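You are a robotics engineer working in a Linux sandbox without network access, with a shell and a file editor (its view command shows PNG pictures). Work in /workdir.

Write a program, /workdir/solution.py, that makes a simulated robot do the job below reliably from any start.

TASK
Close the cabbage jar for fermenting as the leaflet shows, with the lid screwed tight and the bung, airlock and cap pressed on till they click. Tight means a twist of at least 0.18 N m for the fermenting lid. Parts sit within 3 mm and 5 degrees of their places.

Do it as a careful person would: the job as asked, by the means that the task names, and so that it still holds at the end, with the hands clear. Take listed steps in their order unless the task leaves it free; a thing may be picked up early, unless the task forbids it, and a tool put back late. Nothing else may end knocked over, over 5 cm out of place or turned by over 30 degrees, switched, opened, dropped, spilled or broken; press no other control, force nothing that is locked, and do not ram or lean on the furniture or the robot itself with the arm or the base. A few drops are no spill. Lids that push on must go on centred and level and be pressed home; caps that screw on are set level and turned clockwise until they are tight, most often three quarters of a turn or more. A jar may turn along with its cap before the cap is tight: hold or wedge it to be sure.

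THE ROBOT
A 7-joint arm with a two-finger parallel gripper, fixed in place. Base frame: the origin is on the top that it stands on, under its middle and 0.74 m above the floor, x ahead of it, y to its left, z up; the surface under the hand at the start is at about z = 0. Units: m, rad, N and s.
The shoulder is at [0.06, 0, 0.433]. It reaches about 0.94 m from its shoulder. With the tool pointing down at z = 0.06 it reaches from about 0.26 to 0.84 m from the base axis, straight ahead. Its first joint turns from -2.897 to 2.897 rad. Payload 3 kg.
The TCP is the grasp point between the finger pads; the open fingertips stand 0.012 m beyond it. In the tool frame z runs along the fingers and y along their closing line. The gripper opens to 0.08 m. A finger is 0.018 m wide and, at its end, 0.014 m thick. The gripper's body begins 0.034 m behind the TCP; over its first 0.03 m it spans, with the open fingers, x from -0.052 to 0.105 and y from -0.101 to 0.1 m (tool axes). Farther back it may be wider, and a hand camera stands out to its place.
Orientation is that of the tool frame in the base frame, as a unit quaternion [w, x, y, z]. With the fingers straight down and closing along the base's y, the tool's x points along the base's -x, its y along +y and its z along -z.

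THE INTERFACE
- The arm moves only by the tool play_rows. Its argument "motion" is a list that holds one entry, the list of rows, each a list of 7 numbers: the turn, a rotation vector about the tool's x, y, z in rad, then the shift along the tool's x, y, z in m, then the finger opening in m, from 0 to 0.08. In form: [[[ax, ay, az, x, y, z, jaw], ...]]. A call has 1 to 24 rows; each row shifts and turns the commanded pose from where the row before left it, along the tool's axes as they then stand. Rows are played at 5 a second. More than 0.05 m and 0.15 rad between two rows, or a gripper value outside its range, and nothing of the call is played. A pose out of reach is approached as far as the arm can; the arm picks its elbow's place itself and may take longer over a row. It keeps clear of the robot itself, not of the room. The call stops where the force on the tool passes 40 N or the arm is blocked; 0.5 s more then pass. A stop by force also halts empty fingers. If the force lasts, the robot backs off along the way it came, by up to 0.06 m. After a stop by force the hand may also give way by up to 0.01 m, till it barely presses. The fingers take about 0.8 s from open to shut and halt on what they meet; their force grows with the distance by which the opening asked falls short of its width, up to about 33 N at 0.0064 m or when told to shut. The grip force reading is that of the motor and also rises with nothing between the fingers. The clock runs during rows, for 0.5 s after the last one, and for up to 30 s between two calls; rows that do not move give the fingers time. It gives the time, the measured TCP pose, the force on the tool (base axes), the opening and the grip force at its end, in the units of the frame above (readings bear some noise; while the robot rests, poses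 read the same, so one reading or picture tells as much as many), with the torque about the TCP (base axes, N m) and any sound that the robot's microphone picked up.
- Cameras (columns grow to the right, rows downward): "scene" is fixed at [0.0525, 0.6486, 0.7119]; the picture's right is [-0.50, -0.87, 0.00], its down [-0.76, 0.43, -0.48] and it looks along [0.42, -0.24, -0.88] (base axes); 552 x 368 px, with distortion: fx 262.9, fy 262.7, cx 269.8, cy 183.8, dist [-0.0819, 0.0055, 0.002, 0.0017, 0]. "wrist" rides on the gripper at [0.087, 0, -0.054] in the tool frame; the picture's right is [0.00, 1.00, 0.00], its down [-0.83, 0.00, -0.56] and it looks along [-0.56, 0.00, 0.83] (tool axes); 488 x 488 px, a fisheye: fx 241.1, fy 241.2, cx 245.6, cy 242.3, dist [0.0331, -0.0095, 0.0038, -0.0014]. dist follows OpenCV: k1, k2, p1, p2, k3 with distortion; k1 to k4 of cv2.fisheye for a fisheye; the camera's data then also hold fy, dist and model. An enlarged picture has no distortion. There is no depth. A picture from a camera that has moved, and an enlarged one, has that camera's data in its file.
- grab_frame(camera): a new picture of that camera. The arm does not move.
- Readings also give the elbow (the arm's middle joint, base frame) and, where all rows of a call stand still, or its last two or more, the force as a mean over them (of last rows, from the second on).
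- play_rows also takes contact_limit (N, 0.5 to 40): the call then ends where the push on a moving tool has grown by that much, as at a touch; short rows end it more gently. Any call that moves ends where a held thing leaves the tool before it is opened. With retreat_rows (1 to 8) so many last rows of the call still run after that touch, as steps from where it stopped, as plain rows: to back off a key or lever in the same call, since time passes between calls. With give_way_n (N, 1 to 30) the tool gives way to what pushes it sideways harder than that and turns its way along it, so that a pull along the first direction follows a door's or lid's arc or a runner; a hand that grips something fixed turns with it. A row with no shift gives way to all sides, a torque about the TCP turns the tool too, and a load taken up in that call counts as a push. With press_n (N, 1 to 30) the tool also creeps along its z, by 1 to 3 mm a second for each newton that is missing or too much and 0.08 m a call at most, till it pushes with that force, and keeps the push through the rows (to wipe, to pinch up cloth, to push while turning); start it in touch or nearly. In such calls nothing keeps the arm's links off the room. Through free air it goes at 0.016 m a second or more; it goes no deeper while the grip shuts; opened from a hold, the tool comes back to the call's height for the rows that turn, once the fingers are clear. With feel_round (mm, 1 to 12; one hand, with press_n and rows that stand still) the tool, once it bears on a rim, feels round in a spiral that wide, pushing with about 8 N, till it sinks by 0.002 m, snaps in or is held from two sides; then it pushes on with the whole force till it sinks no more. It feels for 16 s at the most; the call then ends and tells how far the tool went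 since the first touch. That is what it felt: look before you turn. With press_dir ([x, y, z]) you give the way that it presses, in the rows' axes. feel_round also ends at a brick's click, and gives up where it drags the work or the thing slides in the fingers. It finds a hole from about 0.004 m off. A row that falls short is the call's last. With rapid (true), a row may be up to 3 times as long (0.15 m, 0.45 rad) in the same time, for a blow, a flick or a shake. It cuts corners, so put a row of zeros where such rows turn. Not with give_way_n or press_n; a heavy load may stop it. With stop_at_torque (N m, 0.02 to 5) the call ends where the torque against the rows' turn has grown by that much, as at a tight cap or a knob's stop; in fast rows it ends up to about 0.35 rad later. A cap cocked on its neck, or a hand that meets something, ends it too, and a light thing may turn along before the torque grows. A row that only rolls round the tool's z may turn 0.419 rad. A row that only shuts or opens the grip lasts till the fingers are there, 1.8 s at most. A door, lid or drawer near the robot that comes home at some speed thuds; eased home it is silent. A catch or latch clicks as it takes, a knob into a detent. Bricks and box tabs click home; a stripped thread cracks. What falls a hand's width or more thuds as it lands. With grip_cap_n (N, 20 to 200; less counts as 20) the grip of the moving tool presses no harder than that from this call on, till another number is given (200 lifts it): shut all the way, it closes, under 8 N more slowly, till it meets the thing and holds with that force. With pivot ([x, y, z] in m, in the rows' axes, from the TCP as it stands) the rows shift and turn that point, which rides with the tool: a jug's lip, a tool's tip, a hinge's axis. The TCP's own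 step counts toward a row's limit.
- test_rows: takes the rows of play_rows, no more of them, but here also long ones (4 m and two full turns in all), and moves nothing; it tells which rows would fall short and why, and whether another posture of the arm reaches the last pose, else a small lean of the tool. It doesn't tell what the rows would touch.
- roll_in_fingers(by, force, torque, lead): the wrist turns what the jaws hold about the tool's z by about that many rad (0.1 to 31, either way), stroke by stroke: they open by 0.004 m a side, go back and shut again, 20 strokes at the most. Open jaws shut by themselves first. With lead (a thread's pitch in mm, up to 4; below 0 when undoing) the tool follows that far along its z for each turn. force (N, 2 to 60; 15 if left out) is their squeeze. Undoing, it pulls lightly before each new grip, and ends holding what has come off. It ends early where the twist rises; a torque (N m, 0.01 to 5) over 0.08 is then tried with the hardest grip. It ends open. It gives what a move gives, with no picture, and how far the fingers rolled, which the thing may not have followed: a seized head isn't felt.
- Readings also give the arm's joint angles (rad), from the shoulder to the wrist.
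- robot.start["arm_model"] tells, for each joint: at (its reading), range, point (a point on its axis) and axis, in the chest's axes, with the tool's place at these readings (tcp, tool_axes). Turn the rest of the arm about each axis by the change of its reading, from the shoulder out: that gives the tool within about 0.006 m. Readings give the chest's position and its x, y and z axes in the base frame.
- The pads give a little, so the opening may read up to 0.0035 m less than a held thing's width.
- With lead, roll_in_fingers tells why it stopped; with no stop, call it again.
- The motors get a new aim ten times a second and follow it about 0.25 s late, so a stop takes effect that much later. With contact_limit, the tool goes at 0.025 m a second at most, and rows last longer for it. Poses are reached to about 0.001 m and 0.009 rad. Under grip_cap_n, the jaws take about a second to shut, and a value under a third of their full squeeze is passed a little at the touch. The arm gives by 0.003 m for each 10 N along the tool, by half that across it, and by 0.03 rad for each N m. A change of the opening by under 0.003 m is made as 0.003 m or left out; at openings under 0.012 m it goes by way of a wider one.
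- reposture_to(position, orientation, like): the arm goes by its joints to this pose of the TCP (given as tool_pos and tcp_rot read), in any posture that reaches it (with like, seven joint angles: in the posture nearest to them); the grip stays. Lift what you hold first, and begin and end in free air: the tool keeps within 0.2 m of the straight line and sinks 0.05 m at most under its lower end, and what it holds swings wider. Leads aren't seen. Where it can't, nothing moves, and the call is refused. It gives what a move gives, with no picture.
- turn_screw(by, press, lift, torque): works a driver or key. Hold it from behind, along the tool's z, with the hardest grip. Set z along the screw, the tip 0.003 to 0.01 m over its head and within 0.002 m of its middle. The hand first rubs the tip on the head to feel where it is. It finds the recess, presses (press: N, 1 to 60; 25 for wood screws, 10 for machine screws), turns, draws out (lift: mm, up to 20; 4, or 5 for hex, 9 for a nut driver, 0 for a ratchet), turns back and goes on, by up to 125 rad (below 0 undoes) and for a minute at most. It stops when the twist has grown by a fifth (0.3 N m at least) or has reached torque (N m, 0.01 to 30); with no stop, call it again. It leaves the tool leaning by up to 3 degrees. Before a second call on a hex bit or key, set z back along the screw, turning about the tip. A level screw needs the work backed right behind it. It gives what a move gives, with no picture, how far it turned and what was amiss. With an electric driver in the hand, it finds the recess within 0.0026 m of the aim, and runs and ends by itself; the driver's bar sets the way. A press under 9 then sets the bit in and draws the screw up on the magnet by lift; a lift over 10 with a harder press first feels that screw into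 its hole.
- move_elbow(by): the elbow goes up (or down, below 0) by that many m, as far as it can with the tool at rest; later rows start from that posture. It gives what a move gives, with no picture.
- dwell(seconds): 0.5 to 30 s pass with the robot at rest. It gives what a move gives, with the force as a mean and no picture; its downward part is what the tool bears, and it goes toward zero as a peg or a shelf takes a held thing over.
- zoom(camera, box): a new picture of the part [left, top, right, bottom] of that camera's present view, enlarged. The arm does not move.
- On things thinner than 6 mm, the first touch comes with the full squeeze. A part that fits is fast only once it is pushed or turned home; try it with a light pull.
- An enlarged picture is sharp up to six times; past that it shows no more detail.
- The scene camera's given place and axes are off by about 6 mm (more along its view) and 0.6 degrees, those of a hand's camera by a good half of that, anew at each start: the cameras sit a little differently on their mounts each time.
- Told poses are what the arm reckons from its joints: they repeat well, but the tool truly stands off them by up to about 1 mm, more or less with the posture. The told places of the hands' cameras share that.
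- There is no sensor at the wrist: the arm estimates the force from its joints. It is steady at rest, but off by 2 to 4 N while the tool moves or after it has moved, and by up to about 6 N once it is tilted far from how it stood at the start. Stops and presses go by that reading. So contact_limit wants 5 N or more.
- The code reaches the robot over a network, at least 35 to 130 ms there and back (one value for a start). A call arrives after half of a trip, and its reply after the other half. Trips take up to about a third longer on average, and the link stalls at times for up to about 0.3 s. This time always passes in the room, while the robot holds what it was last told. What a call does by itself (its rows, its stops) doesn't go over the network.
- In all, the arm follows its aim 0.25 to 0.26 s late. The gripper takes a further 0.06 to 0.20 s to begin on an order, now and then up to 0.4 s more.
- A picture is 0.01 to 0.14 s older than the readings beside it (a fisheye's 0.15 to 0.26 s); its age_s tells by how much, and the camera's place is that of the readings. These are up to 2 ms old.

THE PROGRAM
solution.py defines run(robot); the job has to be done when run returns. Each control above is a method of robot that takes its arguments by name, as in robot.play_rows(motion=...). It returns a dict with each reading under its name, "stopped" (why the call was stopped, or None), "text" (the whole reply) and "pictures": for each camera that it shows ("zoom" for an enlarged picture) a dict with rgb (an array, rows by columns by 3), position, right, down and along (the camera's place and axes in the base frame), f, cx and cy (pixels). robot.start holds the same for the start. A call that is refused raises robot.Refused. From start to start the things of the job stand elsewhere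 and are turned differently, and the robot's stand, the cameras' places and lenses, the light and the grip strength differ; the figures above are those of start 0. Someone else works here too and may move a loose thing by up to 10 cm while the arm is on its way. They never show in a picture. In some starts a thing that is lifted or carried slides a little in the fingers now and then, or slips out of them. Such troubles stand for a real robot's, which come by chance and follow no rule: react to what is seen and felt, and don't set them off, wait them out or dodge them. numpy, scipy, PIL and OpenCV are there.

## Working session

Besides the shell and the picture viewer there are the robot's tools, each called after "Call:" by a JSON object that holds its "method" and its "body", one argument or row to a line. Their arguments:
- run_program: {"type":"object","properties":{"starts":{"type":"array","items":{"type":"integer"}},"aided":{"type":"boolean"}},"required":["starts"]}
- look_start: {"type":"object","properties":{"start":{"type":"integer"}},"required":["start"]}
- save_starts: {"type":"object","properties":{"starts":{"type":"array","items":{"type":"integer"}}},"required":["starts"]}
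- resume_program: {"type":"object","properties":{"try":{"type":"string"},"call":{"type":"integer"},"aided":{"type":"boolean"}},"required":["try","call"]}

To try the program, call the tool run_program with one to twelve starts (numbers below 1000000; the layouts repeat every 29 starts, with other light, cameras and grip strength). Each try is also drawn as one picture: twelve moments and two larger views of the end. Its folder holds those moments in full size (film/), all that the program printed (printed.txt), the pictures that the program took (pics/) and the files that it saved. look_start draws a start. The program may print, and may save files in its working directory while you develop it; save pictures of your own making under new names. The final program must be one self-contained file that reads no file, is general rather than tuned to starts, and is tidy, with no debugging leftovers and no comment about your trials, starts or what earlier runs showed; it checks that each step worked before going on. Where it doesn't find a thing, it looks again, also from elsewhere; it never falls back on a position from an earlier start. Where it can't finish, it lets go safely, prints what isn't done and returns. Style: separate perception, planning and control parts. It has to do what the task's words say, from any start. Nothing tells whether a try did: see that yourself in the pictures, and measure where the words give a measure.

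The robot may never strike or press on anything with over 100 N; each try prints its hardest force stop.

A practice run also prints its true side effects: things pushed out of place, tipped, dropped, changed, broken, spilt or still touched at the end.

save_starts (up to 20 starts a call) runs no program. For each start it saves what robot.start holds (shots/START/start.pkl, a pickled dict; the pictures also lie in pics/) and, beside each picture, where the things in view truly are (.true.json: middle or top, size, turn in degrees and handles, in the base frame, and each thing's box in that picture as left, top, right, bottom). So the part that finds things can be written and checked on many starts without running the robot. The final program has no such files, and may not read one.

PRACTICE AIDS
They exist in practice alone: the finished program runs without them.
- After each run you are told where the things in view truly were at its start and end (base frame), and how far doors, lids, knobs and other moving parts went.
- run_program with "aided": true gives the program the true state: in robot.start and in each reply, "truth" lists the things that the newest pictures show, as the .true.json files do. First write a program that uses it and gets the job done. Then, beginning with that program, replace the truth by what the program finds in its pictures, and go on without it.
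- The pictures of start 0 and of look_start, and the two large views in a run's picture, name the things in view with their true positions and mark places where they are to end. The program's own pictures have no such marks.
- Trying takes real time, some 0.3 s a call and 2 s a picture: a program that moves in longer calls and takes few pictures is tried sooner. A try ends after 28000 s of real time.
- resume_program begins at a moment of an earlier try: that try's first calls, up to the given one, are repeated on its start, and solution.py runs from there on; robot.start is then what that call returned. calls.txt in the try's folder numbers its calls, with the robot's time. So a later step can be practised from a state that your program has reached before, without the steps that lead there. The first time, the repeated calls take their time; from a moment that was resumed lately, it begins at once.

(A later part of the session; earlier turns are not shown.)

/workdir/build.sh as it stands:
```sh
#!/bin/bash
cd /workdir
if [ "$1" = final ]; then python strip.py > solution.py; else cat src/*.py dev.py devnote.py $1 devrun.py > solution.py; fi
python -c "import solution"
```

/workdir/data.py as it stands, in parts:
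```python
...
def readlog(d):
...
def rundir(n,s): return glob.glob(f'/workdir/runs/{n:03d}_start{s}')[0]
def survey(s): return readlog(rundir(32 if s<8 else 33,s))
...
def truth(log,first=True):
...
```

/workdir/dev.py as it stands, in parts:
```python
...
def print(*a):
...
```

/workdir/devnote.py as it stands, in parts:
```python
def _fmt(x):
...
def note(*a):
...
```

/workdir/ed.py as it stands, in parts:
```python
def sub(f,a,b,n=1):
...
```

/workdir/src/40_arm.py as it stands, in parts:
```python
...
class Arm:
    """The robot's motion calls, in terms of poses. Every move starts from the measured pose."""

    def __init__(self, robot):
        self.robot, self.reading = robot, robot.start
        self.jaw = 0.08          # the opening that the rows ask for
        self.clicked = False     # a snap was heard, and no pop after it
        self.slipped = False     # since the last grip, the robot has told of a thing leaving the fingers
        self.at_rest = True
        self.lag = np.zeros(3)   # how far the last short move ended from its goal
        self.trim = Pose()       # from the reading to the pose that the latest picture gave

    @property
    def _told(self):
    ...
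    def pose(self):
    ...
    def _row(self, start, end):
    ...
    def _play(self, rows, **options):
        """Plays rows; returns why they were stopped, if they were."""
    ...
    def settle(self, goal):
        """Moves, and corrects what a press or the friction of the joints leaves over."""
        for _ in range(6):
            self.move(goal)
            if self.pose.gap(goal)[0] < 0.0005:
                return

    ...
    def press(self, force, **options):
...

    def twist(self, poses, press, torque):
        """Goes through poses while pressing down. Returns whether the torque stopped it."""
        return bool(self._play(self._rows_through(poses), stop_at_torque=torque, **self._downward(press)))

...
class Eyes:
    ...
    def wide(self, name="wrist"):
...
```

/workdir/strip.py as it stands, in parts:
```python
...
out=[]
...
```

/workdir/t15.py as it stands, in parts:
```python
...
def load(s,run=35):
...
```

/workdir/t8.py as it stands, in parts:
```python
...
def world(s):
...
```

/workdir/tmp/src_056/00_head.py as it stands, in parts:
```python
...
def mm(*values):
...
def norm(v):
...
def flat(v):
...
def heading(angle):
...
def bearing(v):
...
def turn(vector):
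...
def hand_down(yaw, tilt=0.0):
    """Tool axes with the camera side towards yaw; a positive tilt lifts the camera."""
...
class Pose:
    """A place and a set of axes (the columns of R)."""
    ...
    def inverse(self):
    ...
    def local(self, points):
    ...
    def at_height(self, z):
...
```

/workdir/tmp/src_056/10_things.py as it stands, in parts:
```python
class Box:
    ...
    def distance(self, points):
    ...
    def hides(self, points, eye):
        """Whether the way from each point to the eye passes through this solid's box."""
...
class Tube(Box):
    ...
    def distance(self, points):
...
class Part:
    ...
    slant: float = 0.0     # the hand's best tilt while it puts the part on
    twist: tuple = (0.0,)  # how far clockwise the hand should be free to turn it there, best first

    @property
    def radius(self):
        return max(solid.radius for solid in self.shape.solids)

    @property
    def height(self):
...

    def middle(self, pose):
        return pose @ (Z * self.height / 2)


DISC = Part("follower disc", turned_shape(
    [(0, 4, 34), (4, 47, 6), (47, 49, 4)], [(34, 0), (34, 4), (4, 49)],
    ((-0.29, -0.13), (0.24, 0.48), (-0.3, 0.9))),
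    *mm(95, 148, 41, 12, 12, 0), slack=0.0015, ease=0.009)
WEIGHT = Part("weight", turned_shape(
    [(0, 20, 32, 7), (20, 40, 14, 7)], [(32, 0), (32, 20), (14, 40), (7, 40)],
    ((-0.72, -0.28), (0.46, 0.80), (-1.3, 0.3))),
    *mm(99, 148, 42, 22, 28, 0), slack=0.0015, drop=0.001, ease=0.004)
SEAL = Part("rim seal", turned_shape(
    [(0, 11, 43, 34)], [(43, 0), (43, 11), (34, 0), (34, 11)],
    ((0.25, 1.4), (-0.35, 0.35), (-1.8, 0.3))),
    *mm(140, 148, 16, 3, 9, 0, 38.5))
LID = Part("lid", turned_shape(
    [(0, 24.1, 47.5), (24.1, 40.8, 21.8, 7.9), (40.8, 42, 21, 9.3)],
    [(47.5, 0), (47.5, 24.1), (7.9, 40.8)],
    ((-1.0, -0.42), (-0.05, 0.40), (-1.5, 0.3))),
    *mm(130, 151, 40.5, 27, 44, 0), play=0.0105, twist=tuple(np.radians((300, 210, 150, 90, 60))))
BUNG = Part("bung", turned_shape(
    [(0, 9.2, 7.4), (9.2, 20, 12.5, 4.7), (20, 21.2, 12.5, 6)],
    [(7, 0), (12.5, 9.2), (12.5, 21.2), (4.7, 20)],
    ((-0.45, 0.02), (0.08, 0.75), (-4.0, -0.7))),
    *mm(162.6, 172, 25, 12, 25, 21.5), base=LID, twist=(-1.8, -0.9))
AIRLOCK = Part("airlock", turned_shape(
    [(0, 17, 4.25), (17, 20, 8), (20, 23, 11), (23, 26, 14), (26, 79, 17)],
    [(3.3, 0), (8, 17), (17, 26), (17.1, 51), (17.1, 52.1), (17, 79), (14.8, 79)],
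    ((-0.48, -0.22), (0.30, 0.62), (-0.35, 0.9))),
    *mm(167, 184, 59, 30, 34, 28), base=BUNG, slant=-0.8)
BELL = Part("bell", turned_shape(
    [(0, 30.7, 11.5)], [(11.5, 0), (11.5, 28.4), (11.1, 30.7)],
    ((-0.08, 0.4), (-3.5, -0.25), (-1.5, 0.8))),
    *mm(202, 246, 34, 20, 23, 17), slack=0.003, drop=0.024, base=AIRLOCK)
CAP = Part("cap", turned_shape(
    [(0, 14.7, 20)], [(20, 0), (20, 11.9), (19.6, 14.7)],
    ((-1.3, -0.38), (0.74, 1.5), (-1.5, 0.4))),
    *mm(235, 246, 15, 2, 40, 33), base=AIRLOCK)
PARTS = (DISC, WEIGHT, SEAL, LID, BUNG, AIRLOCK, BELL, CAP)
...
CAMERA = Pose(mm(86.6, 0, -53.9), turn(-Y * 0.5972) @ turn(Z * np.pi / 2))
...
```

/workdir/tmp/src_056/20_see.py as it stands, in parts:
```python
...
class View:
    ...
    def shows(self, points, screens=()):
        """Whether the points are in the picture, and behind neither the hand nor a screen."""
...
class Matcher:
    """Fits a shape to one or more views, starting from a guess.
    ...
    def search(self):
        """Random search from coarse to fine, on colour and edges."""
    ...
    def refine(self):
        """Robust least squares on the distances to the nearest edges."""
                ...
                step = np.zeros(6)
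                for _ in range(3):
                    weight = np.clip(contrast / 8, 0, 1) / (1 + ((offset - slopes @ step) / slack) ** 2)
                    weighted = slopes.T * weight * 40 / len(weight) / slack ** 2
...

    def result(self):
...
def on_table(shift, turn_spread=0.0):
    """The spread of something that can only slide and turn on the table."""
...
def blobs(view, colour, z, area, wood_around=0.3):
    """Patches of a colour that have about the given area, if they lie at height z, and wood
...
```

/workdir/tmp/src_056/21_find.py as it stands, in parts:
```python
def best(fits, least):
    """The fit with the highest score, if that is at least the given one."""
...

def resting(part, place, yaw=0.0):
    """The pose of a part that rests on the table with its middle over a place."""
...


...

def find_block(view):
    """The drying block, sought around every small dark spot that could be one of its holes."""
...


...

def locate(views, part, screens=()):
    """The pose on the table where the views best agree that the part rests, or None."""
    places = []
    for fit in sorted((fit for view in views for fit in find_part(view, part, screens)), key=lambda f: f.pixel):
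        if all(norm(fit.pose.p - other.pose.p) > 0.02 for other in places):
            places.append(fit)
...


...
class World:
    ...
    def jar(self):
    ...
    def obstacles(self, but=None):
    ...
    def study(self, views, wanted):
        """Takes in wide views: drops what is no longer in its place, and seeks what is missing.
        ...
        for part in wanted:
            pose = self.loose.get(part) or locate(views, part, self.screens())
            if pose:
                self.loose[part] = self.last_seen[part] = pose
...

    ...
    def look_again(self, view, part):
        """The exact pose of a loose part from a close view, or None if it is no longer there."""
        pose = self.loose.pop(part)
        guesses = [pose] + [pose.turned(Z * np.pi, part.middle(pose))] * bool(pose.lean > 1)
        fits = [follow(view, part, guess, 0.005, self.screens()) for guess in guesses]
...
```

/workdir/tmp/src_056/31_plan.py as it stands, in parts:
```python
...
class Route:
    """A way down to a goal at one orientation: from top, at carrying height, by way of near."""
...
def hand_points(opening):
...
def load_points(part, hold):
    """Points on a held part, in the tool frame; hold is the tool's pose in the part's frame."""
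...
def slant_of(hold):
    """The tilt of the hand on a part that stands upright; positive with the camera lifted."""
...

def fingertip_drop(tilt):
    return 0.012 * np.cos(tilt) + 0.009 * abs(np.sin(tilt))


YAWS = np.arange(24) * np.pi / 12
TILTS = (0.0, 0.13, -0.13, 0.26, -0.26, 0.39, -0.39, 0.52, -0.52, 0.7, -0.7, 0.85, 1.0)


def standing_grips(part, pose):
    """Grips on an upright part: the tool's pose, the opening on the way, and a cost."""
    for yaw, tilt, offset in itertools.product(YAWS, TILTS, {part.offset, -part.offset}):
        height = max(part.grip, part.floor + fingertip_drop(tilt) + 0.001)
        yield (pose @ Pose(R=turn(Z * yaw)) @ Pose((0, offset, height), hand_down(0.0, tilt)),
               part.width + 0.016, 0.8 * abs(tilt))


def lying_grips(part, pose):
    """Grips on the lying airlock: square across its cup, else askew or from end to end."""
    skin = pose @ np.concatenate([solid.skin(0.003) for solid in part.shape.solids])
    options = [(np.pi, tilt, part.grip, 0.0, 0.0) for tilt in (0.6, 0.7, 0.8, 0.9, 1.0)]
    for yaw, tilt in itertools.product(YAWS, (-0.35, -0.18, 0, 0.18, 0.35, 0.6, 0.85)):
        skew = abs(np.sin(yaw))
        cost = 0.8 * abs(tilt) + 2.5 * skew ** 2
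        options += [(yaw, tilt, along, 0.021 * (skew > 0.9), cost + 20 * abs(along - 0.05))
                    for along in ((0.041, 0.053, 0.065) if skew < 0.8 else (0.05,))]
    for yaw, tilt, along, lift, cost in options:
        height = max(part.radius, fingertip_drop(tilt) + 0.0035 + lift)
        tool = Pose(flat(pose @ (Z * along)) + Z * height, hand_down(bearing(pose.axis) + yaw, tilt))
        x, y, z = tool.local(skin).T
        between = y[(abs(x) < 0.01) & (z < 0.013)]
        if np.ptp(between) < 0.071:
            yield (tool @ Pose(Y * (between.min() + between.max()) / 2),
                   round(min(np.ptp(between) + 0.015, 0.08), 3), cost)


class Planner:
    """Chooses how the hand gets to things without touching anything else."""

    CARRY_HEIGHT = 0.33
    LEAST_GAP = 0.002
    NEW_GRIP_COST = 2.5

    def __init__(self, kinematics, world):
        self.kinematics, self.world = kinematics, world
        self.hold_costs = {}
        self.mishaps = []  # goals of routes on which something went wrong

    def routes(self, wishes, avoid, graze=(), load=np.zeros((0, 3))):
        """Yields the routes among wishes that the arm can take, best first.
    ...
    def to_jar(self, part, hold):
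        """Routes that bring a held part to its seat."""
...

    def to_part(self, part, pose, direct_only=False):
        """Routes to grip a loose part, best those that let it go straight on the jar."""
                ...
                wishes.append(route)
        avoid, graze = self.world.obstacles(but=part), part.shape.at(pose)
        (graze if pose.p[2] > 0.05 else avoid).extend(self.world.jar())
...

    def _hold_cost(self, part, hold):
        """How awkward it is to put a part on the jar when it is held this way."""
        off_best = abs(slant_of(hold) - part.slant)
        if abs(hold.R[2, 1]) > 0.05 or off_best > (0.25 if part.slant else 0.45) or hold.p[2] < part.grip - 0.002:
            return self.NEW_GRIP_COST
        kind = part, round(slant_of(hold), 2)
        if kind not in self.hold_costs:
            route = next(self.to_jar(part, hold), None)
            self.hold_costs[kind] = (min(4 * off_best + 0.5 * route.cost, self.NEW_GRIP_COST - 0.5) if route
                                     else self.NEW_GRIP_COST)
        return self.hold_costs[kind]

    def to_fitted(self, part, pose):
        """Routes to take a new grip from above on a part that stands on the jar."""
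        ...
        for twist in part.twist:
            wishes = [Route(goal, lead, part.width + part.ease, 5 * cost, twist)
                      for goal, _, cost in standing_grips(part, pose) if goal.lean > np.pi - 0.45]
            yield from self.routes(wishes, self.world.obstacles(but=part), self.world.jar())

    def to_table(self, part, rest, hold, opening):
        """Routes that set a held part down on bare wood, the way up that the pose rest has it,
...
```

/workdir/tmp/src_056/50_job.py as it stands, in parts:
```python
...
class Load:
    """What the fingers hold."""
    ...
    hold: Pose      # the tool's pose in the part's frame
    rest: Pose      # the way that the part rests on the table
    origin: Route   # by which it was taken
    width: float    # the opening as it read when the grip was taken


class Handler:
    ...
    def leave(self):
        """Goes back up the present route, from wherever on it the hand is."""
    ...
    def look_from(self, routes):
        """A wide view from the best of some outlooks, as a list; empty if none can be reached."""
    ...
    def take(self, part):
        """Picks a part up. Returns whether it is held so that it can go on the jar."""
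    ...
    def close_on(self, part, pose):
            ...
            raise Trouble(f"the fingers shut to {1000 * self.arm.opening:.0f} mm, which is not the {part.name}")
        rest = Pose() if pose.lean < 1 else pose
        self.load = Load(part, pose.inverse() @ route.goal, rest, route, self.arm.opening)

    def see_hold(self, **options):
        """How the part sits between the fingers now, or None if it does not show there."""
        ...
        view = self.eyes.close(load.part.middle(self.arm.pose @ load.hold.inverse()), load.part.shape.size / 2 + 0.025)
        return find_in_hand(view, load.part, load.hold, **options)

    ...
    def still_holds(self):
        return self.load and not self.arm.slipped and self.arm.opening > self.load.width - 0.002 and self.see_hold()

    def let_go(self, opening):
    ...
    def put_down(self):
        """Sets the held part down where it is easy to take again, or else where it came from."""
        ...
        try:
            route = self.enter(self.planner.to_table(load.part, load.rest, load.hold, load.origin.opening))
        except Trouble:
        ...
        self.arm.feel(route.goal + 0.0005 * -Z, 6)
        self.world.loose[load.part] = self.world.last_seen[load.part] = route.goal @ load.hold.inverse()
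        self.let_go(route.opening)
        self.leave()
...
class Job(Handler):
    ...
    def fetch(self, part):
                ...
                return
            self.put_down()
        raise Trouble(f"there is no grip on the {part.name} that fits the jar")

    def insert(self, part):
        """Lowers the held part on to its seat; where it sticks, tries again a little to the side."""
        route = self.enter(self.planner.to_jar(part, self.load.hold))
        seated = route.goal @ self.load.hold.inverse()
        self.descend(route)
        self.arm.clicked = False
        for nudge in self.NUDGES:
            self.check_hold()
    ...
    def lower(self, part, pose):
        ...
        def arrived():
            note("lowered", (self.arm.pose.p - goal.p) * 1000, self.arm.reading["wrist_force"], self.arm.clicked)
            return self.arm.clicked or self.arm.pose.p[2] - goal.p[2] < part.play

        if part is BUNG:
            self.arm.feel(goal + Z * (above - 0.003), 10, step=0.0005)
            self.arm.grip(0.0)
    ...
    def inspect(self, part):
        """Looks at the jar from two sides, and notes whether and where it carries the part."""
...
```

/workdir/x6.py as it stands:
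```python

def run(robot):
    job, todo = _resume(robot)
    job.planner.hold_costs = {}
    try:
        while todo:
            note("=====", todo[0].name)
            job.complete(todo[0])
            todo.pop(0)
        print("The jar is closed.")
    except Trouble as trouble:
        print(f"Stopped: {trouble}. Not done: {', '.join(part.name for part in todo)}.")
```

View /workdir/tmp/m1.png

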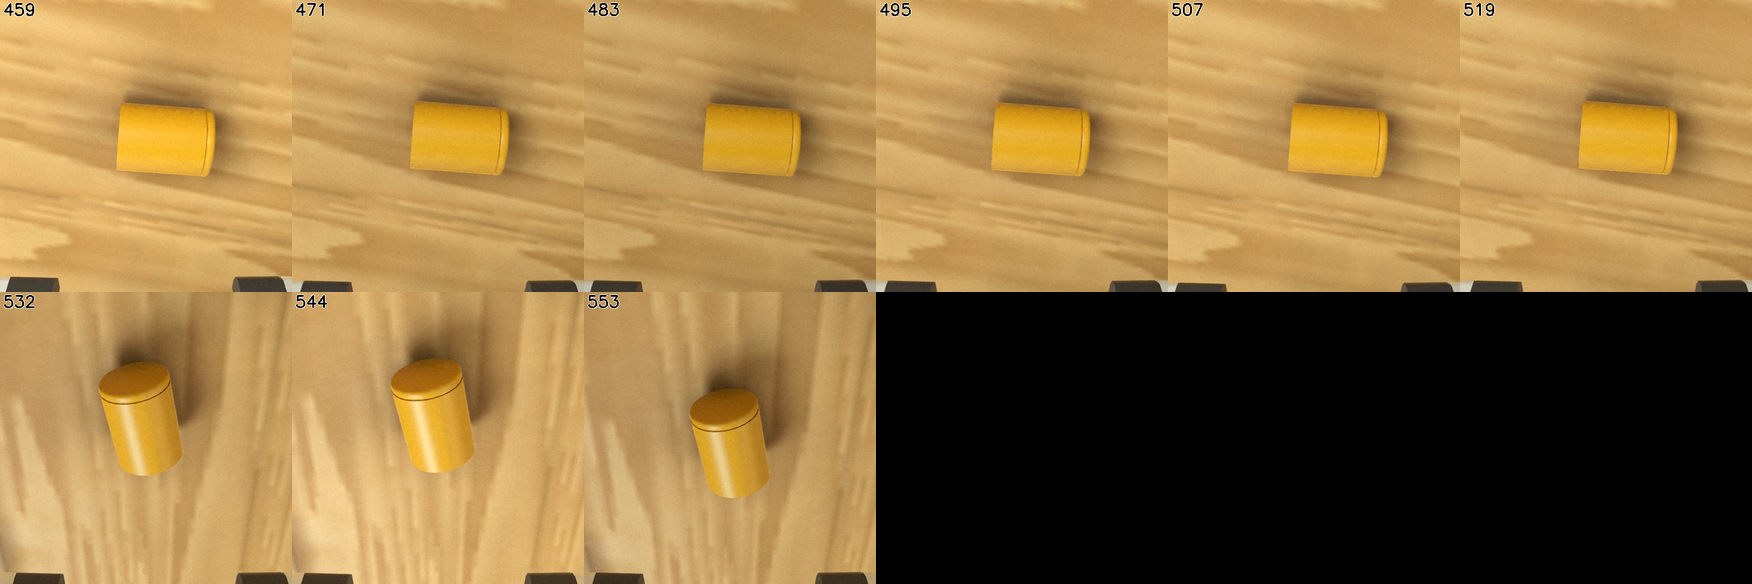

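```bash
cd /workdir; python lg.py 56 7 231-234 | cut -c1-230; python lg.py 56 8 249-252 | cut -c1-230;  python lg.py 56 9 226-229 | cut -c1-230; python lg.py 56 6 361-363 | cut -c1-230; python - <<'E'
from data import *
log=readlog(rundir(56,6)); print(log[0][2]['arm_model']['range'])
for s in (6,7,8,9):
  log=readlog(rundir(56,s))
  for i,(n,k,r,t) in enumerate(log[:-3]):
    if k.get('press_n') and not log[i+1][1].get('press_n'):
        j=i+2; m=np.array(log[j][1].get('motion',[[[0]*7]])[0])
        print(s,i,k['press_n'],'z',r['tool_pos'][2],'F',r['wrist_force'][2],'| next',log[i+1][2].get('tool_pos'),'| cmd dz %.4f'%-m[:,5].sum(),'got %.4f'%(log[j][2]['tool_pos'][2]-log[i+1][2]['tool_pos'][2]) if 'tool_pos' in log[j][2] else '', 'q4',r['joint angles'][3])
E
```

```text
231 play_rows {'press_n': 30, 'rows': 8, 'sum': [0.0, 0.0, 0.0, 0.0, 0.0, 0.0], 'jaw': np.float64(0.0)} -> [0.4347, 0.1455, 0.1842] 0.0239 [-9.0, -4.1, 30.0] [-0.13, 0.03, 0.42]  
232 play_rows {'rows': 1, 'sum': [0.0, 0.0, 0.0, 0.0, 0.0, 0.0], 'jaw': np.float64(0.041)} -> [0.4346, 0.1455, 0.1842] 0.0409 [-0.8, 0.0, 1.4] [-0.02, -0.09, 0.11]  
233 play_rows {'rows': 1, 'sum': [-0.0002, -0.0056, -0.002, -0.0003, 0.0001, -0.003], 'jaw': np.float64(0.041)} -> [0.4351, 0.1455, 0.1841] 0.0412 [-7.4, -0.1, 20.1] [0.0, -0.19, 0.02]  
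234 dwell {'seconds': 0.5} -> [0.4351, 0.1455, 0.184] 0.0412 [-6.7, 0.0, 19.9] [-0.04, -0.12, 0.15]  
249 play_rows {'press_n': 30, 'rows': 8, 'sum': [0.0, 0.0, 0.0, 0.0, 0.0, 0.0], 'jaw': np.float64(0.0)} -> [0.5072, 0.216, 0.1898] 0.0223 [-7.6, -5.7, 29.9] [-0.33, 0.37, 0.04]  
250 play_rows {'rows': 1, 'sum': [0.0, 0.0, 0.0, 0.0, 0.0, 0.0], 'jaw': np.float64(0.041)} -> [0.5071, 0.2159, 0.1898] 0.0413 [0.2, 0.2, 1.0] [-0.08, -0.09, 0.02]  
251 play_rows {'rows': 1, 'sum': [-0.0054, -0.0023, 0.0005, 0.0014, -0.0007, -0.003], 'jaw': np.float64(0.041)} -> [0.5048, 0.2169, 0.1841] 0.0414 [0.3, -1.1, 7.6] [-0.18, -0.04, 0.12] snap  
252 dwell {'seconds': 0.5} -> [0.5047, 0.2169, 0.1841] 0.0414 [0.3, -1.1, 7.6] [-0.16, -0.06, 0.1]  
226 play_rows {'press_n': 30, 'rows': 8, 'sum': [0.0, 0.0, 0.0, 0.0, 0.0, 0.0], 'jaw': np.float64(0.0)} -> [0.4356, 0.0741, 0.1891] 0.0226 [-8.5, 2.0, 30.5] [0.07, 0.14, -0.04]  
227 play_rows {'rows': 1, 'sum': [0.0, 0.0, 0.0, 0.0, 0.0, 0.0], 'jaw': np.float64(0.041)} -> [0.4353, 0.074, 0.1891] 0.0406 [0.1, -0.9, 0.8] [0.07, -0.03, 0.0]  
228 play_rows {'rows': 1, 'sum': [-0.0028, 0.0016, -0.0004, -0.0003, 0.0005, -0.003], 'jaw': np.float64(0.041)} -> [0.4345, 0.0737, 0.1847] 0.0406 [-0.6, 0.5, 6.4] [0.01, -0.14, 0.22]  
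229 dwell {'seconds': 0.5} -> [0.4345, 0.0737, 0.1847] 0.0406 [-0.5, 0.4, 6.3] [0.02, -0.13, 0.21]  
361 play_rows {'press_n': 20, 'rows': 8, 'sum': [0.0, 0.0, 0.0, 0.0, 0.0, 0.0], 'jaw': np.float64(0.028)} -> [0.4006, 0.0389, 0.2251] 0.0338 [-7.7, 2.0, 19.6] [0.06, -0.28, 0.0] snap  
362 play_rows {'rows': 1, 'sum': [0.0, 0.0, 0.0, 0.0, 0.0, 0.0], 'jaw': np.float64(0.046)} -> [0.4005, 0.0389, 0.2251] 0.0459 [-3.1, 0.5, 0.3] [0.02, -0.43, 0.0]  
363 play_rows {'rows': 4, 'sum': [0.0, 0.0, 0.0, -0.0001, -0.0001, -0.0465], 'jaw': np.float64(0.046)} -> [0.3994, 0.0382, 0.2646] 0.0459 [-1.7, 0.3, -0.5] [0.02, -0.24, -0.06]  
[[-2.86234, 2.86234], [-1.72788, 1.72788], [-2.86234, 2.86234], [0.10472, 3.03687], [-2.86234, 2.86234], [-0.57596, 3.12414], [-3.64774, 2.07694]]
6 184 6 z 0.1734 F 4.5 | next [0.3998, 0.0393, 0.1734] | cmd dz 0.0030 got 0.0023 q4 2.887
6 196 6 z 0.1698 F 0.1 | next [0.4003, 0.0391, 0.1698] | cmd dz 0.0406 got 0.0411 q4 2.892
6 236 30 z 0.1884 F 32.1 | next [0.4009, 0.0386, 0.1882] | cmd dz 0.0030 got -0.0037 q4 2.899
6 361 20 z 0.2251 F 19.6 | next [0.4005, 0.0389, 0.2251] | cmd dz 0.0465 got 0.0395 q4 2.906
6 444 20 z 0.2531 F 20.4 | next [0.4022, 0.0381, 0.2531] | cmd dz 0.0264 got 0.0207 q4 2.901
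7 179 6 z 0.174 F 5.7 | next [0.4354, 0.1446, 0.1738] | cmd dz 0.0030 got 0.0009 q4 2.69
7 191 6 z 0.1698 F 2.3 | next [0.4356, 0.1438, 0.1698] | cmd dz 0.0409 got 0.0406 q4 2.698
7 231 30 z 0.1842 F 30.0 | next [0.4346, 0.1455, 0.1842] | cmd dz 0.0030 got -0.0001 q4 2.714
7 314 20 z 0.2242 F 19.0 | next [0.4356, 0.1456, 0.2242] | cmd dz 0.0469 got 0.0391 q4 2.719
7 384 15 z 0.2502 F 13.8 | next [0.4361, 0.1461, 0.2502] | cmd dz 0.0270 got 0.0220 q4 2.632
8 196 6 z 0.1738 F 4.3 | next [0.5056, 0.2163, 0.1737] | cmd dz 0.0030 got 0.0019 q4 2.393
8 209 6 z 0.1701 F 1.4 | next [0.5064, 0.2148, 0.1701] | cmd dz 0.0408 got 0.0408 q4 2.403
8 249 30 z 0.1898 F 29.9 | next [0.5071, 0.2159, 0.1898] | cmd dz 0.0030 got -0.0057 q4 2.395
8 308 20 z 0.2249 F 18.7 | next [0.5074, 0.2159, 0.2248] | cmd dz 0.0467 got 0.0400 q4 2.41
8 379 20 z 0.251 F 19.8 | next [0.5083, 0.2167, 0.251] | cmd dz 0.0267 got 0.0182 q4 2.489
9 173 6 z 0.1799 F 6.6 | next [0.4349, 0.0745, 0.1798] | cmd dz 0.0030 got 0.0014 q4 2.77
9 185 6 z 0.1762 F 1.8 | next [0.4349, 0.0738, 0.1761] | cmd dz 0.0410 got 0.0408 q4 2.772
9 226 30 z 0.1891 F 30.5 | next [0.4353, 0.074, 0.1891] | cmd dz 0.0030 got -0.0044 q4 2.754
9 381 20 z 0.2243 F 17.8 | next [0.4352, 0.0741, 0.2242] | cmd dz 0.0470 got 0.0404 q4 2.787
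```

```bash
cd /workdir; cat xs.py | head -30; cat > e4.py <<'E'
from ed import *
sub('arm','''    def twist(self, poses, press, torque):''','''    def ease_off(self):
        """Takes back the depth by which the arm's aim lies under the tool after a press."""
        self._play([self._row(self.pose, self.pose + Z * max(0.0, -self.pull) * self.GIVE)])

    def twist(self, poses, press, torque):''')
sub('arm','''measured pose."""

''','''measured pose."""

    GIVE = 0.0003  # of the arm along the tool, for each newton

''')
sub('job','''self.arm.reading["wrist_force"], self.arm.clicked)

    def press_home''','''self.arm.reading["wrist_force"], self.arm.clicked)
        self.arm.ease_off()
        note("eased", (self.arm.pose.p - self.route.goal.p) * 1000, self.arm.reading["wrist_force"])

    def press_home''')
E
python e4.py; python - <<'E'
from data import *
import numpy as np
for s in range(15):
    T=truth(survey(s)); print(s,' '.join('%s(%d,%d)'%(k.split()[-1],v['centre'][0]*100,v['centre'][1]*100) for k,v in T.items()))
print(T['airlock'],T['rim seal'])
E
```

```text
def _shower(robot, arm, names):
    p0 = arm.pose
    def show(*tag):
        T = {k.split()[-1]: v for k, v in robot.T.items()}
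        note(*tag, (arm.pose.p - p0.p) * 1000, 'o%.1f' % (arm.opening * 1000), arm.reading['wrist_force'], *['%s %s y%.0f t%s' % (k, [round(x * 1000) for x in T[k]['centre']], T[k]['yaw'], T[k]['tilt']) for k in names if k in T], arm.reading.get('heard') or '')
    return show
0 disc(6,60) weight(24,79) seal(3,78) bell(27,34) lid(2,47) bung(19,32) airlock(39,37) cap(40,25) jar(25,46) leaflet(58,50) block(24,13) spoon(63,6) cabbage(59,-12)
1 disc(57,28) weight(65,33) seal(56,64) bell(18,8) lid(28,39) bung(32,11) airlock(37,13) cap(38,1) jar(43,21) leaflet(70,8) spoon(41,-33) cabbage(26,-43) block(19,0)
2 disc(26,19) weight(46,13) seal(50,39) bell(23,6) lid(68,13) bung(40,-9) airlock(44,-11) cap(23,-22) jar(36,0) leaflet(65,-16) block(12,-21) cabbage(19,-64)
3 disc(51,32) weight(63,53) seal(74,46) bell(17,2) lid(68,29) bung(42,20) airlock(40,-2) cap(30,-18) jar(50,14) leaflet(73,-2) block(26,-7) spoon(48,-40) cabbage(33,-50)
4 disc(31,39) weight(20,41) seal(29,66) bell(32,6) lid(33,52) bung(10,22) airlock(24,8) cap(40,-14) jar(25,26) leaflet(55,34) cabbage(59,-32) block(24,-7) spoon(63,-14)
5 disc(34,-44) weight(10,-56) seal(47,-41) bell(18,-28) lid(43,-73) bung(-20,-16) airlock(3,-21) cap(11,-27) jar(11,-40) leaflet(-7,-68) block(-11,-15) cabbage(-53,-22)
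6 disc(27,9) weight(72,42) seal(33,26) bell(38,-8) lid(68,15) bung(33,-13) airlock(43,-14) cap(8,-33) leaflet(61,-20) jar(40,3) block(15,-18) cabbage(22,-60)
7 disc(31,25) weight(64,17) seal(61,58) bell(41,-1) lid(54,41) bung(35,-4) airlock(25,8) cap(21,-18) jar(43,14) leaflet(70,-3) cabbage(26,-50) spoon(41,-40) block(19,-7)
8 disc(63,48) weight(41,34) seal(76,45) bell(56,11) lid(67,31) bung(41,6) airlock(32,7) cap(20,18) jar(50,21) block(26,0) leaflet(80,5) spoon(48,-33) cabbage(33,-43)
9 disc(53,37) weight(55,21) seal(72,45) bell(22,1) lid(39,23) bung(33,12) airlock(27,-27) cap(39,-11) jar(43,7) leaflet(66,0) cabbage(26,-57) spoon(41,-47) block(19,-14)
10 disc(8,27) weight(5,55) seal(22,40) bell(35,0) lid(38,47) bung(29,-6) airlock(13,-25) cap(27,1) leaflet(51,16) jar(25,16) block(24,-17) cabbage(59,-42)
11 disc(89,9) weight(65,-12) seal(61,16) bell(38,-5) lid(81,-5) bung(47,3) airlock(39,-19) cap(31,-15) jar(51,-10) leaflet(53,-38) spoon(11,-48) cabbage(-7,-44) block(18,-9)
12 disc(43,42) weight(67,57) seal(69,40) bell(23,-12) lid(56,30) bung(30,31) airlock(39,-5) cap(27,18) leaflet(66,10) jar(43,21) spoon(41,-33) cabbage(26,-43) block(19,0)
13 disc(48,-35) weight(77,-13) seal(52,-12) bell(19,-23) lid(65,-35) bung(12,-36) airlock(18,-35) cap(-6,-36) jar(36,-25) leaflet(34,-53) block(3,-24) cabbage(-22,-59) spoon(-4,-63)
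14 disc(55,29) weight(47,39) seal(62,54) bell(41,4) lid(68,19) bung(40,19) airlock(26,3) cap(37,-12) jar(50,14) leaflet(73,-2) block(26,-7) spoon(48,-40) cabbage(33,-50)
{'name': 'airlock', 'centre': [0.262, 0.031, 0.017], 'size': [0.034, 0.034, 0.079], 'yaw': 57.0, 'tilt': 90, 'foot_top_z': [0.0, 0.034]} {'name': 'rim seal', 'centre': [0.623, 0.544, 0.006], 'size': [0.086, 0.086, 0.011], 'yaw': 17.0, 'tilt': 0, 'foot_top_z': [0.0, 0.011]}
```

```bash
cd /workdir; cat > e5.py <<'E'
from ed import *
# ---- things
sub('things','''    twist: tuple = (0.0,)  # how far clockwise the hand should be free to turn it there, best first
''','''    twist: tuple = (0.0,)  # how far clockwise the hand should be free to turn it there, best first
    rests: tuple = ((0.0, 0.2),)  # leans at which it rests on the table, best first, each with
    #                               how far from that lean it may be let go
''')
sub('things','''        return pose @ (Z * self.height / 2)

''','''        return pose @ (Z * self.height / 2)

    def foot_height(self, lean):
        """How high its foot is when it touches the table at this lean."""
        return np.max([solid.radius * np.sin(lean) - (solid.pose.p[2] + end * solid.half[2]) * np.cos(lean)
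                       for solid in self.shape.solids for end in (-1, 1)], 0)

    def resting(self, place, lean, yaw=0.0):
        """Its pose on the table with its middle over a place, leaning towards yaw."""
        axes = turn(Z * yaw) @ turn(Y * lean)
        return Pose(flat(place - axes[:, 2] * self.height / 2) + Z * self.foot_height(lean), axes)


ON_SIDE, ON_HEAD = np.pi / 2, np.pi
''')
sub('things','''*mm(95, 148, 41, 12, 12, 0), slack=0.0015, ease=0.009)''','''*mm(95, 148, 41, 12, 12, 0), slack=0.0015, ease=0.009, rests=((0.0, 1.0), (2.149, 0.3)))''')
sub('things','''*mm(99, 148, 42, 22, 28, 0), slack=0.0015, drop=0.001, ease=0.004)''','''*mm(99, 148, 42, 22, 28, 0), slack=0.0015, drop=0.001, ease=0.004,
    rests=((0.0, 0.5), (ON_SIDE, 0.2), (2.304, 0.2), (ON_HEAD, 0.2)))''')
sub('things','''[(43, 0), (43, 11), (34, 0), (34, 11)],''','''[(43, 0), (43, 11), (34, 0), (34, 11), (36.7, 0), (39.8, 0)],''')
sub('things','''*mm(140, 148, 16, 3, 9, 0, 38.5))''','''*mm(140, 148, 16, 3, 9, 0, 38.5), rests=((0.0, 1.4), (ON_HEAD, 0.2)))''')
sub('things','''base=LID, twist=(-1.8, -0.9))''','''base=LID, twist=(-1.8, -0.9),
    rests=((0.0, 0.3), (1.065, 0.25), (ON_SIDE, 0.3), (ON_HEAD, 0.2)))''')
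sub('things','''base=BUNG, slant=-0.8)''','''base=BUNG, slant=-0.8, rests=((ON_SIDE, 0.2),))''')
sub('things','''[(11.5, 0), (11.5, 28.4), (11.1, 30.7)],''','''[(10.3, 0), (11.5, 0), (11.5, 28.4), (11.1, 30.7)],''')
sub('things','''drop=0.024, base=AIRLOCK)''','''drop=0.024, base=AIRLOCK,
    rests=((0.0, 0.35), (ON_SIDE, 0.5), (ON_HEAD, 0.2)))''')
sub('things','''[(20, 0), (20, 11.9), (19.6, 14.7)],''','''[(17.2, 0), (20, 0), (20, 11.9), (19.6, 14.7)],''')
sub('things','''*mm(235, 246, 15, 2, 40, 33), base=AIRLOCK)''','''*mm(235, 246, 15, 2, 40, 33), base=AIRLOCK, rests=((0.0, 0.8), (ON_SIDE, 0.2), (ON_HEAD, 0.2)))''')
# ---- find
between('find','def resting(','def find_block','''def is_round(lean):
    """Whether a part at this lean looks the same from all sides."""
    return np.sin(lean) < 0.3


def seeker(view, part, pose, spread, screens):
    """A matcher for a part that has slid on the table by about spread."""
    yaw_spread = 0 if is_round(pose.lean) else min(0.3, 60 * spread)
    return Matcher([view], part.shape, pose, on_table(spread, yaw_spread), pivot=part.middle(pose), screens=screens)


def follow(view, part, pose, spread, screens=()):
    """Finds a part on the table again, within about spread of where it was."""
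    return seeker(view, part, pose, spread, screens).search().refine().result()


def fit_rests(view, part, place, rests, screens, yaw=0.0):
    """Fits of a part near a place, for each of the given ways of resting there."""
    fits = []
    for lean, _ in rests:
        yaws = (0.0,) if is_round(lean) else yaw + np.arange(8) * np.pi / 4
        seekers = [seeker(view, part, part.resting(place, lean, angle), 0.2 * part.radius + 0.004, screens).search()
                   for angle in yaws]
        fits += [matcher.refine().result() for matcher in sorted(seekers, key=lambda matcher: -matcher.merit)[:3]]
    return fits


def find_part(view, part, rests, screens=()):
    """Every place on the table where the view seems to show the part."""
    area = 0.0022 if part is AIRLOCK else np.pi * (part.radius ** 2 - 0.6 * part.offset ** 2)
    fits = [best(fit_rests(view, part, place, rests, screens, yaw), 0.45)
            for place, yaw in blobs(view, part.shape.colour, min(part.height / 2, 0.017), area)
            if view.shows(place, screens)]
    return [fit for fit in fits if fit and fit.share > 0.4]


''')
sub('find','''def locate(views, part, screens=()):''','''def locate(views, part, rests, screens=()):''')
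sub('find','''    for fit in sorted((fit for view in views for fit in find_part(view, part, screens)), key=lambda f: f.pixel):
''','''    fits = [fit for view in views for fit in find_part(view, part, rests, screens)]
    for fit in sorted(fits, key=lambda fit: fit.pixel):
''')
sub('find','''            pose = self.loose.get(part) or locate(views, part, self.screens())
''','''            rests = part.rests if part in self.last_seen else part.rests[:1]
            pose = self.loose.get(part) or locate(views, part, rests, self.screens())
''')
between('find','        pose = self.loose.pop(part)\n',None,'''        pose, screens = self.loose.pop(part), self.screens()
        same = follow(view, part, pose, 0.005, screens)
        others = fit_rests(view, part, part.middle(same.pose), part.rests, screens)
        note("close look", part.name, same, *["%.1f" % fit.pose.lean + _fmt(fit) for fit in others])
        fit = best(others, same.score + 0.03) or same
        if fit.edges < 0.55:
            return None
        self.loose[part] = fit.pose
        return fit.pose
''')
# ---- plan
between('plan','def fingertip_drop','class Planner','''def fingertip_drop(tilt):
    return 0.012 * np.cos(tilt) + 0.009 * abs(np.sin(tilt))


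def hand_drop(tilt):
    """How far below the TCP the lowest point of the tilted hand is."""
    x, _, z = hand_points(0.08).T
    return (np.multiply.outer(np.cos(tilt), z) - np.multiply.outer(np.sin(tilt), x)).max(-1)


YAWS = np.arange(24) * np.pi / 12
TILTS = (0.0, 0.13, -0.13, 0.26, -0.26, 0.39, -0.39, 0.52, -0.52, 0.7, -0.7, 0.85, 1.0)
RELEASE_TILTS = np.arange(-0.7, 1.21, 0.02)
RELEASE_HEIGHTS = hand_drop(RELEASE_TILTS) + 0.003


@functools.lru_cache
def standing_grips(part):
    """Grips on an upright part: the tool's pose in the part's frame, the opening on the way, and a cost."""
    return [(Pose(R=turn(Z * yaw)) @ Pose((0, offset, height), hand_down(0.0, tilt)),
             part.width + 0.016, 0.8 * abs(tilt))
            for yaw, tilt, offset in itertools.product(YAWS, TILTS, {part.offset, -part.offset})
            for height in [max(part.grip, part.floor + fingertip_drop(tilt) + 0.001)]]


@functools.lru_cache
def tipped_grips(part, lean):
    """The same for a part that lies or stands on its head; best across its axis, else askew."""
    pose, grips = part.resting(np.zeros(3), lean), []
    skin = pose @ np.concatenate([solid.skin(0.002) for solid in part.shape.solids])
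    for yaw, tilt, along, offset in itertools.product(
            YAWS, (-0.52, -0.43, -0.35, -0.18, 0, 0.18, 0.35, 0.6, 0.7, 0.8, 0.9, 1.0),
            (part.grip, 0.67 * part.height, 0.5 * part.height, 0.15 * part.height), {part.offset, -part.offset}):
        skew = abs(np.sin(yaw) * np.sin(lean))
        if skew > 0.1 and (tilt > 0.65 or along == part.grip):
            continue
        tool = Pose(pose @ (Z * along), hand_down(yaw, tilt)) @ Pose(Y * offset)
        lowest = hand_drop(tilt) + 0.0035 + 0.021 * (part is AIRLOCK and skew > 0.9)
        tool = tool.at_height(max(tool.p[2], lowest))
        x, y, z = tool.local(skin).T
        between = y[(abs(x) < 0.01) & (z < 0.013) & (abs(y) < 0.05)]
        on_pads = y[(abs(x) < 0.007) & (abs(z) < 0.005) & (abs(y) < 0.05)]
        if len(on_pads) and 0.9 * part.width < np.ptp(between) < min(0.071, np.ptp(on_pads) / 0.85):
            grips.append((pose.inverse() @ tool @ Pose(Y * (between.min() + between.max()) / 2),
                          round(min(np.ptp(between) + 0.015, 0.08), 3),
                          0.4 * abs(tilt) + 2.5 * skew ** 2 + 20 * abs(along - 0.65 * part.height)))
    return grips


@dataclass
class Release:
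    """How a held part is let go on the table."""
    rank: int       # of the rest that it then takes, among the part's rests
    risk: float     # 0 if it is set right into that rest, 1 if it only just falls into it
    tilt: float     # of the hand
    height: float   # of the TCP


def best_release(part, hold):
    """The release that brings a held part into the best rest that the tilt of the hand allows."""
    up = np.stack([np.sin(RELEASE_TILTS), 0 * RELEASE_TILTS, -np.cos(RELEASE_TILTS)], 1)
    held = hold.inverse()
    leans = np.arccos(np.clip(up @ held.axis, -1, 1))
    touching = part.foot_height(leans) - up @ held.p
    heights = np.maximum(touching, RELEASE_HEIGHTS)
    for rank, (lean, tolerance) in enumerate(part.rests):
        risks = (abs(leans - lean) / tolerance) ** 2 + ((heights - touching) / 0.012) ** 2
        i = (risks + 0.01 * abs(RELEASE_TILTS)).argmin()
        if risks[i] < 1 or rank == len(part.rests) - 1:
            return Release(rank, risks[i], RELEASE_TILTS[i], heights[i])


''')
between('plan','    def to_part(','        avoid, graze = ','''    def to_part(self, part, pose, regrips=np.inf):
        """Routes to grip a loose part, best those that let it go straight on the jar.
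        Grips that would need more than the given number of new grips are left out."""
        wishes, screens = [], self.world.screens()
        for hold, opening, cost in tipped_grips(part, round(pose.lean, 3)) if pose.lean > 0.3 else standing_grips(part):
            hold_cost = self._hold_cost(part, hold)
            if hold_cost < self.NEW_GRIP_COST * (regrips + 1):
                goal = pose @ hold
                route = Route(goal, -0.055 * goal.axis, opening, cost + hold_cost, direct=hold_cost < self.NEW_GRIP_COST)
                eye = route.near @ CAMERA.p
                route.cost += 1.5 * any(solid.hides(part.middle(pose), eye) for solid in screens)
                wishes.append(route)
''')
between('plan','    def _hold_cost','    def to_fitted','''    def _hold_cost(self, part, hold):
        """How awkward it is to get a part on the jar when it is held this way."""
        off_best = abs(slant_of(hold) - part.slant)
        if abs(hold.R[2, 1]) < 0.05 and off_best < (0.25 if part.slant else 0.45) and hold.p[2] > part.grip - 0.002:
            kind = part, round(slant_of(hold), 2), *(hold.p @ hold.R * (1, 0, 1)).round(3)
            if kind not in self.jar_routes:
                self.jar_routes[kind] = next(self.to_jar(part, hold), None)
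            if self.jar_routes[kind]:
                return min(4 * off_best + 0.5 * self.jar_routes[kind].cost, self.NEW_GRIP_COST - 0.5)
        release = best_release(part, hold)
        return self.NEW_GRIP_COST * (1 + release.rank + 0.8 * release.risk)

''')
sub('plan','self.hold_costs = {}','self.jar_routes = {}  # the best route to the jar for each kind of hold')
sub('plan','''            wishes = [Route(goal, lead, part.width + part.ease, 5 * cost, twist)
                      for goal, _, cost in standing_grips(part, pose) if goal.lean > np.pi - 0.45]''','''            wishes = [Route(pose @ hold, lead, part.width + part.ease, 5 * cost, twist)
                      for hold, _, cost in standing_grips(part) if hold.lean > np.pi - 0.45]''')
between('plan','    def to_table',None,'''    def to_table(self, part, hold, opening):
        """Routes that set a held part down on bare wood, as nearly upright as can be,
        at a place where it can then be gripped better."""
        release, others = best_release(part, hold), self.world.obstacles(but=part) + self.world.jar()
        spots = np.array([flat(self.world.holder.p) + reach * heading(yaw)
                          for reach in (0.17, 0.22, 0.27, 0.32) for yaw in YAWS])
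        room = np.minimum(self.world.table.room(spots) + 0.03, distance(others, spots + Z * 0.02))
        costs = 8 * abs(norm(spots - self.kinematics.foot) - 0.5) - 20 * np.minimum(room, 0.14)
        for spot in spots[[i for i in np.argsort(costs) if room[i] > part.radius + 0.04][:6]]:
            goals = [Pose(spot + Z * release.height, hand_down(yaw, release.tilt)) for yaw in YAWS]
            goals = [goal + flat(spot - part.middle(goal @ hold.inverse())) for goal in goals]
            wishes, found = [Route(goal, 0.015 * Z - 0.04 * goal.axis, opening) for goal in goals], []
            for route in self.routes(wishes, others, (), load_points(part, hold)):
                rest = settled(part, route.goal @ hold.inverse())
                if all(route.goal is not other.goal for other, _ in found):
                    found.append((route, next(self.to_part(part, rest, release.rank), None)))
                if is_round(rest.lean):
                    break
            found = [(route.cost + again.cost, route) for route, again in found if again]
            yield from (route for _, route in sorted(found, key=lambda entry: entry[0])[:3])
''')
sub('plan','''class Planner:''','''def settled(part, pose):
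    """The pose that a part comes to rest in when it is let go."""
    lean, _ = min(part.rests, key=lambda rest: abs(pose.lean - rest[0]) / rest[1])
    return part.resting(part.middle(pose), lean, bearing(pose.axis) * (not is_round(lean)))


class Planner:''')
# ---- job
sub('job','''    rest: Pose      # the way that the part rests on the table
''','')
sub('job','''        rest = Pose() if pose.lean < 1 else pose
        self.load = Load(part, pose.inverse() @ route.goal, rest, route, self.arm.opening)''','''        self.load = Load(part, pose.inverse() @ route.goal, route, self.arm.opening)''')
sub('job','''self.arm.opening > self.load.width - 0.002 and self.see_hold()''','''self.arm.opening > self.load.width - 0.002''')
sub('job','load.part, load.rest, load.hold,','load.part, load.hold,')
sub('job','''        self.world.loose[load.part] = self.world.last_seen[load.part] = route.goal @ load.hold.inverse()
''','''        rest = settled(load.part, route.goal @ load.hold.inverse())
        self.world.loose[load.part] = self.world.last_seen[load.part] = rest
''')
sub('job','''        for _ in range(3):
            if self.take(part):''','''        for _ in range(6):
            if self.take(part):''')
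sub('job','''            self.put_down()
            return
        self.let_go(max(self.arm.jaw, part.width + part.ease))
        self.leave()
        if load:
            self.world.last_seen[part] = Pose(place)
        if part not in self.world.loose and norm(flat(place - self.world.holder.p)) < 0.1:
            self.inspect(part)
''','''            self.put_down()
            self.world.study(self.look_from(self.planner.over_spot(self.world.loose[part].p)), [part])
        else:
            self.let_go(max(self.arm.jaw, part.width + part.ease))
            self.leave()
            if load:
                self.world.last_seen[part] = Pose(place)
        if part not in self.world.loose and norm(flat(place - self.world.holder.p)) < 0.1:
            self.inspect(part)
''')
sub('job','''            self.world.study(self.look_from(self.planner.over_spot(self.world.loose[part].p)), [part])
''','''            self.world.study([self.eyes.wide()], [part])
''')
E
python e5.py; sed -i 's/job.planner.hold_costs = {}/job.planner.jar_routes = {}/' x6.py; ./build.sh; cat t8.py
```

```text
from dv import *
from lib import _fmt
import pickle,os
def world(s):
    f=f'tmp/world{s}.pkl'
    log=survey(s); T=truth(log); w=World()
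    if not os.path.exists(f):
        V=views(log); wide=[v for v in V if v.cam=='wrist' and not v.zoom]
        for v in wide: w.table.add(v)
        j=T['cabbage jar']; w.holder=Pose(flat(j['centre']),turn(Z*np.radians(j['yaw'])))
        a=locate(wide,AIRLOCK,w.screens())
        pickle.dump((w.table.wood,bearing(a.axis)),open(f,'wb'))
    w.table.wood,ya=pickle.load(open(f,'rb'))
    tp=lambda n:Pose(flat(T[n]['centre']),turn(Z*np.radians(T[n]['yaw'])))
    w.holder,w.leaflet,w.block=tp('cabbage jar'),tp('leaflet'),tp('drying block')
    for p in PARTS: w.loose[p]=resting(p,T[NAME[p]]['centre'],ya)
    return w,Kinematics(log[0][2])
if __name__=='__main__':
  for s in map(int,sys.argv[1:]):
    w,k=world(s); P=Planner(k,w); print('==',s,'jar r %.3f'%norm(w.holder.p-k.foot),[(lambda r:r and round(1000*norm(flat(r.goal.p-w.holder.p))))(next(P.over_jar(i),None)) for i in (1,0,-1)])
    for p in PARTS:
        t0=time.time(); pose=w.loose[p]; r=next(P.to_part(p,pose),None); t1=time.time()-t0
        line='%-7s r%.2f '%(p.name[-7:],norm(flat(pose.p)-k.foot))
        if r is None: print(line,'NO PICK',round(t1,1))
        else:
            hold=pose.inverse()@r.goal; line+='c%.1f t%.0f sk%.0f '%(r.cost,np.degrees(slant_of(r.goal)),np.degrees(np.arcsin(hold.R[2,1])))
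            if not r.direct:
                r2=next(P.to_table(p,pose,hold,r.opening),None); line+='REGRIP '+(str(np.round(r2.goal.p,2)) if r2 else 'NOWHERE')
                if r2:
                    pose=r2.goal@hold.inverse(); r=next(P.to_part(p,pose)); hold=pose.inverse()@r.goal
            j=next(P.to_jar(p,hold),None)
            line+=' jar '+('c%.1f t%.0f tw%.1f'%(j.cost,np.degrees(slant_of(j.goal)),j.twist) if j else 'NONE')
            if j and P.transit(r.posture,j.posture,np.r_[hand_points(0.04),load_points(p,hold)]) is None: line+=' NO TRANSIT'
            if not r.direct or r.cost>2.5 or 'NO' in line or 'REG' in line or p is AIRLOCK: print(line,'%.1fs %.1fs'%(t1,time.time()-t0))
        del w.loose[p]; w.fitted[p]=w.seat(p)
```

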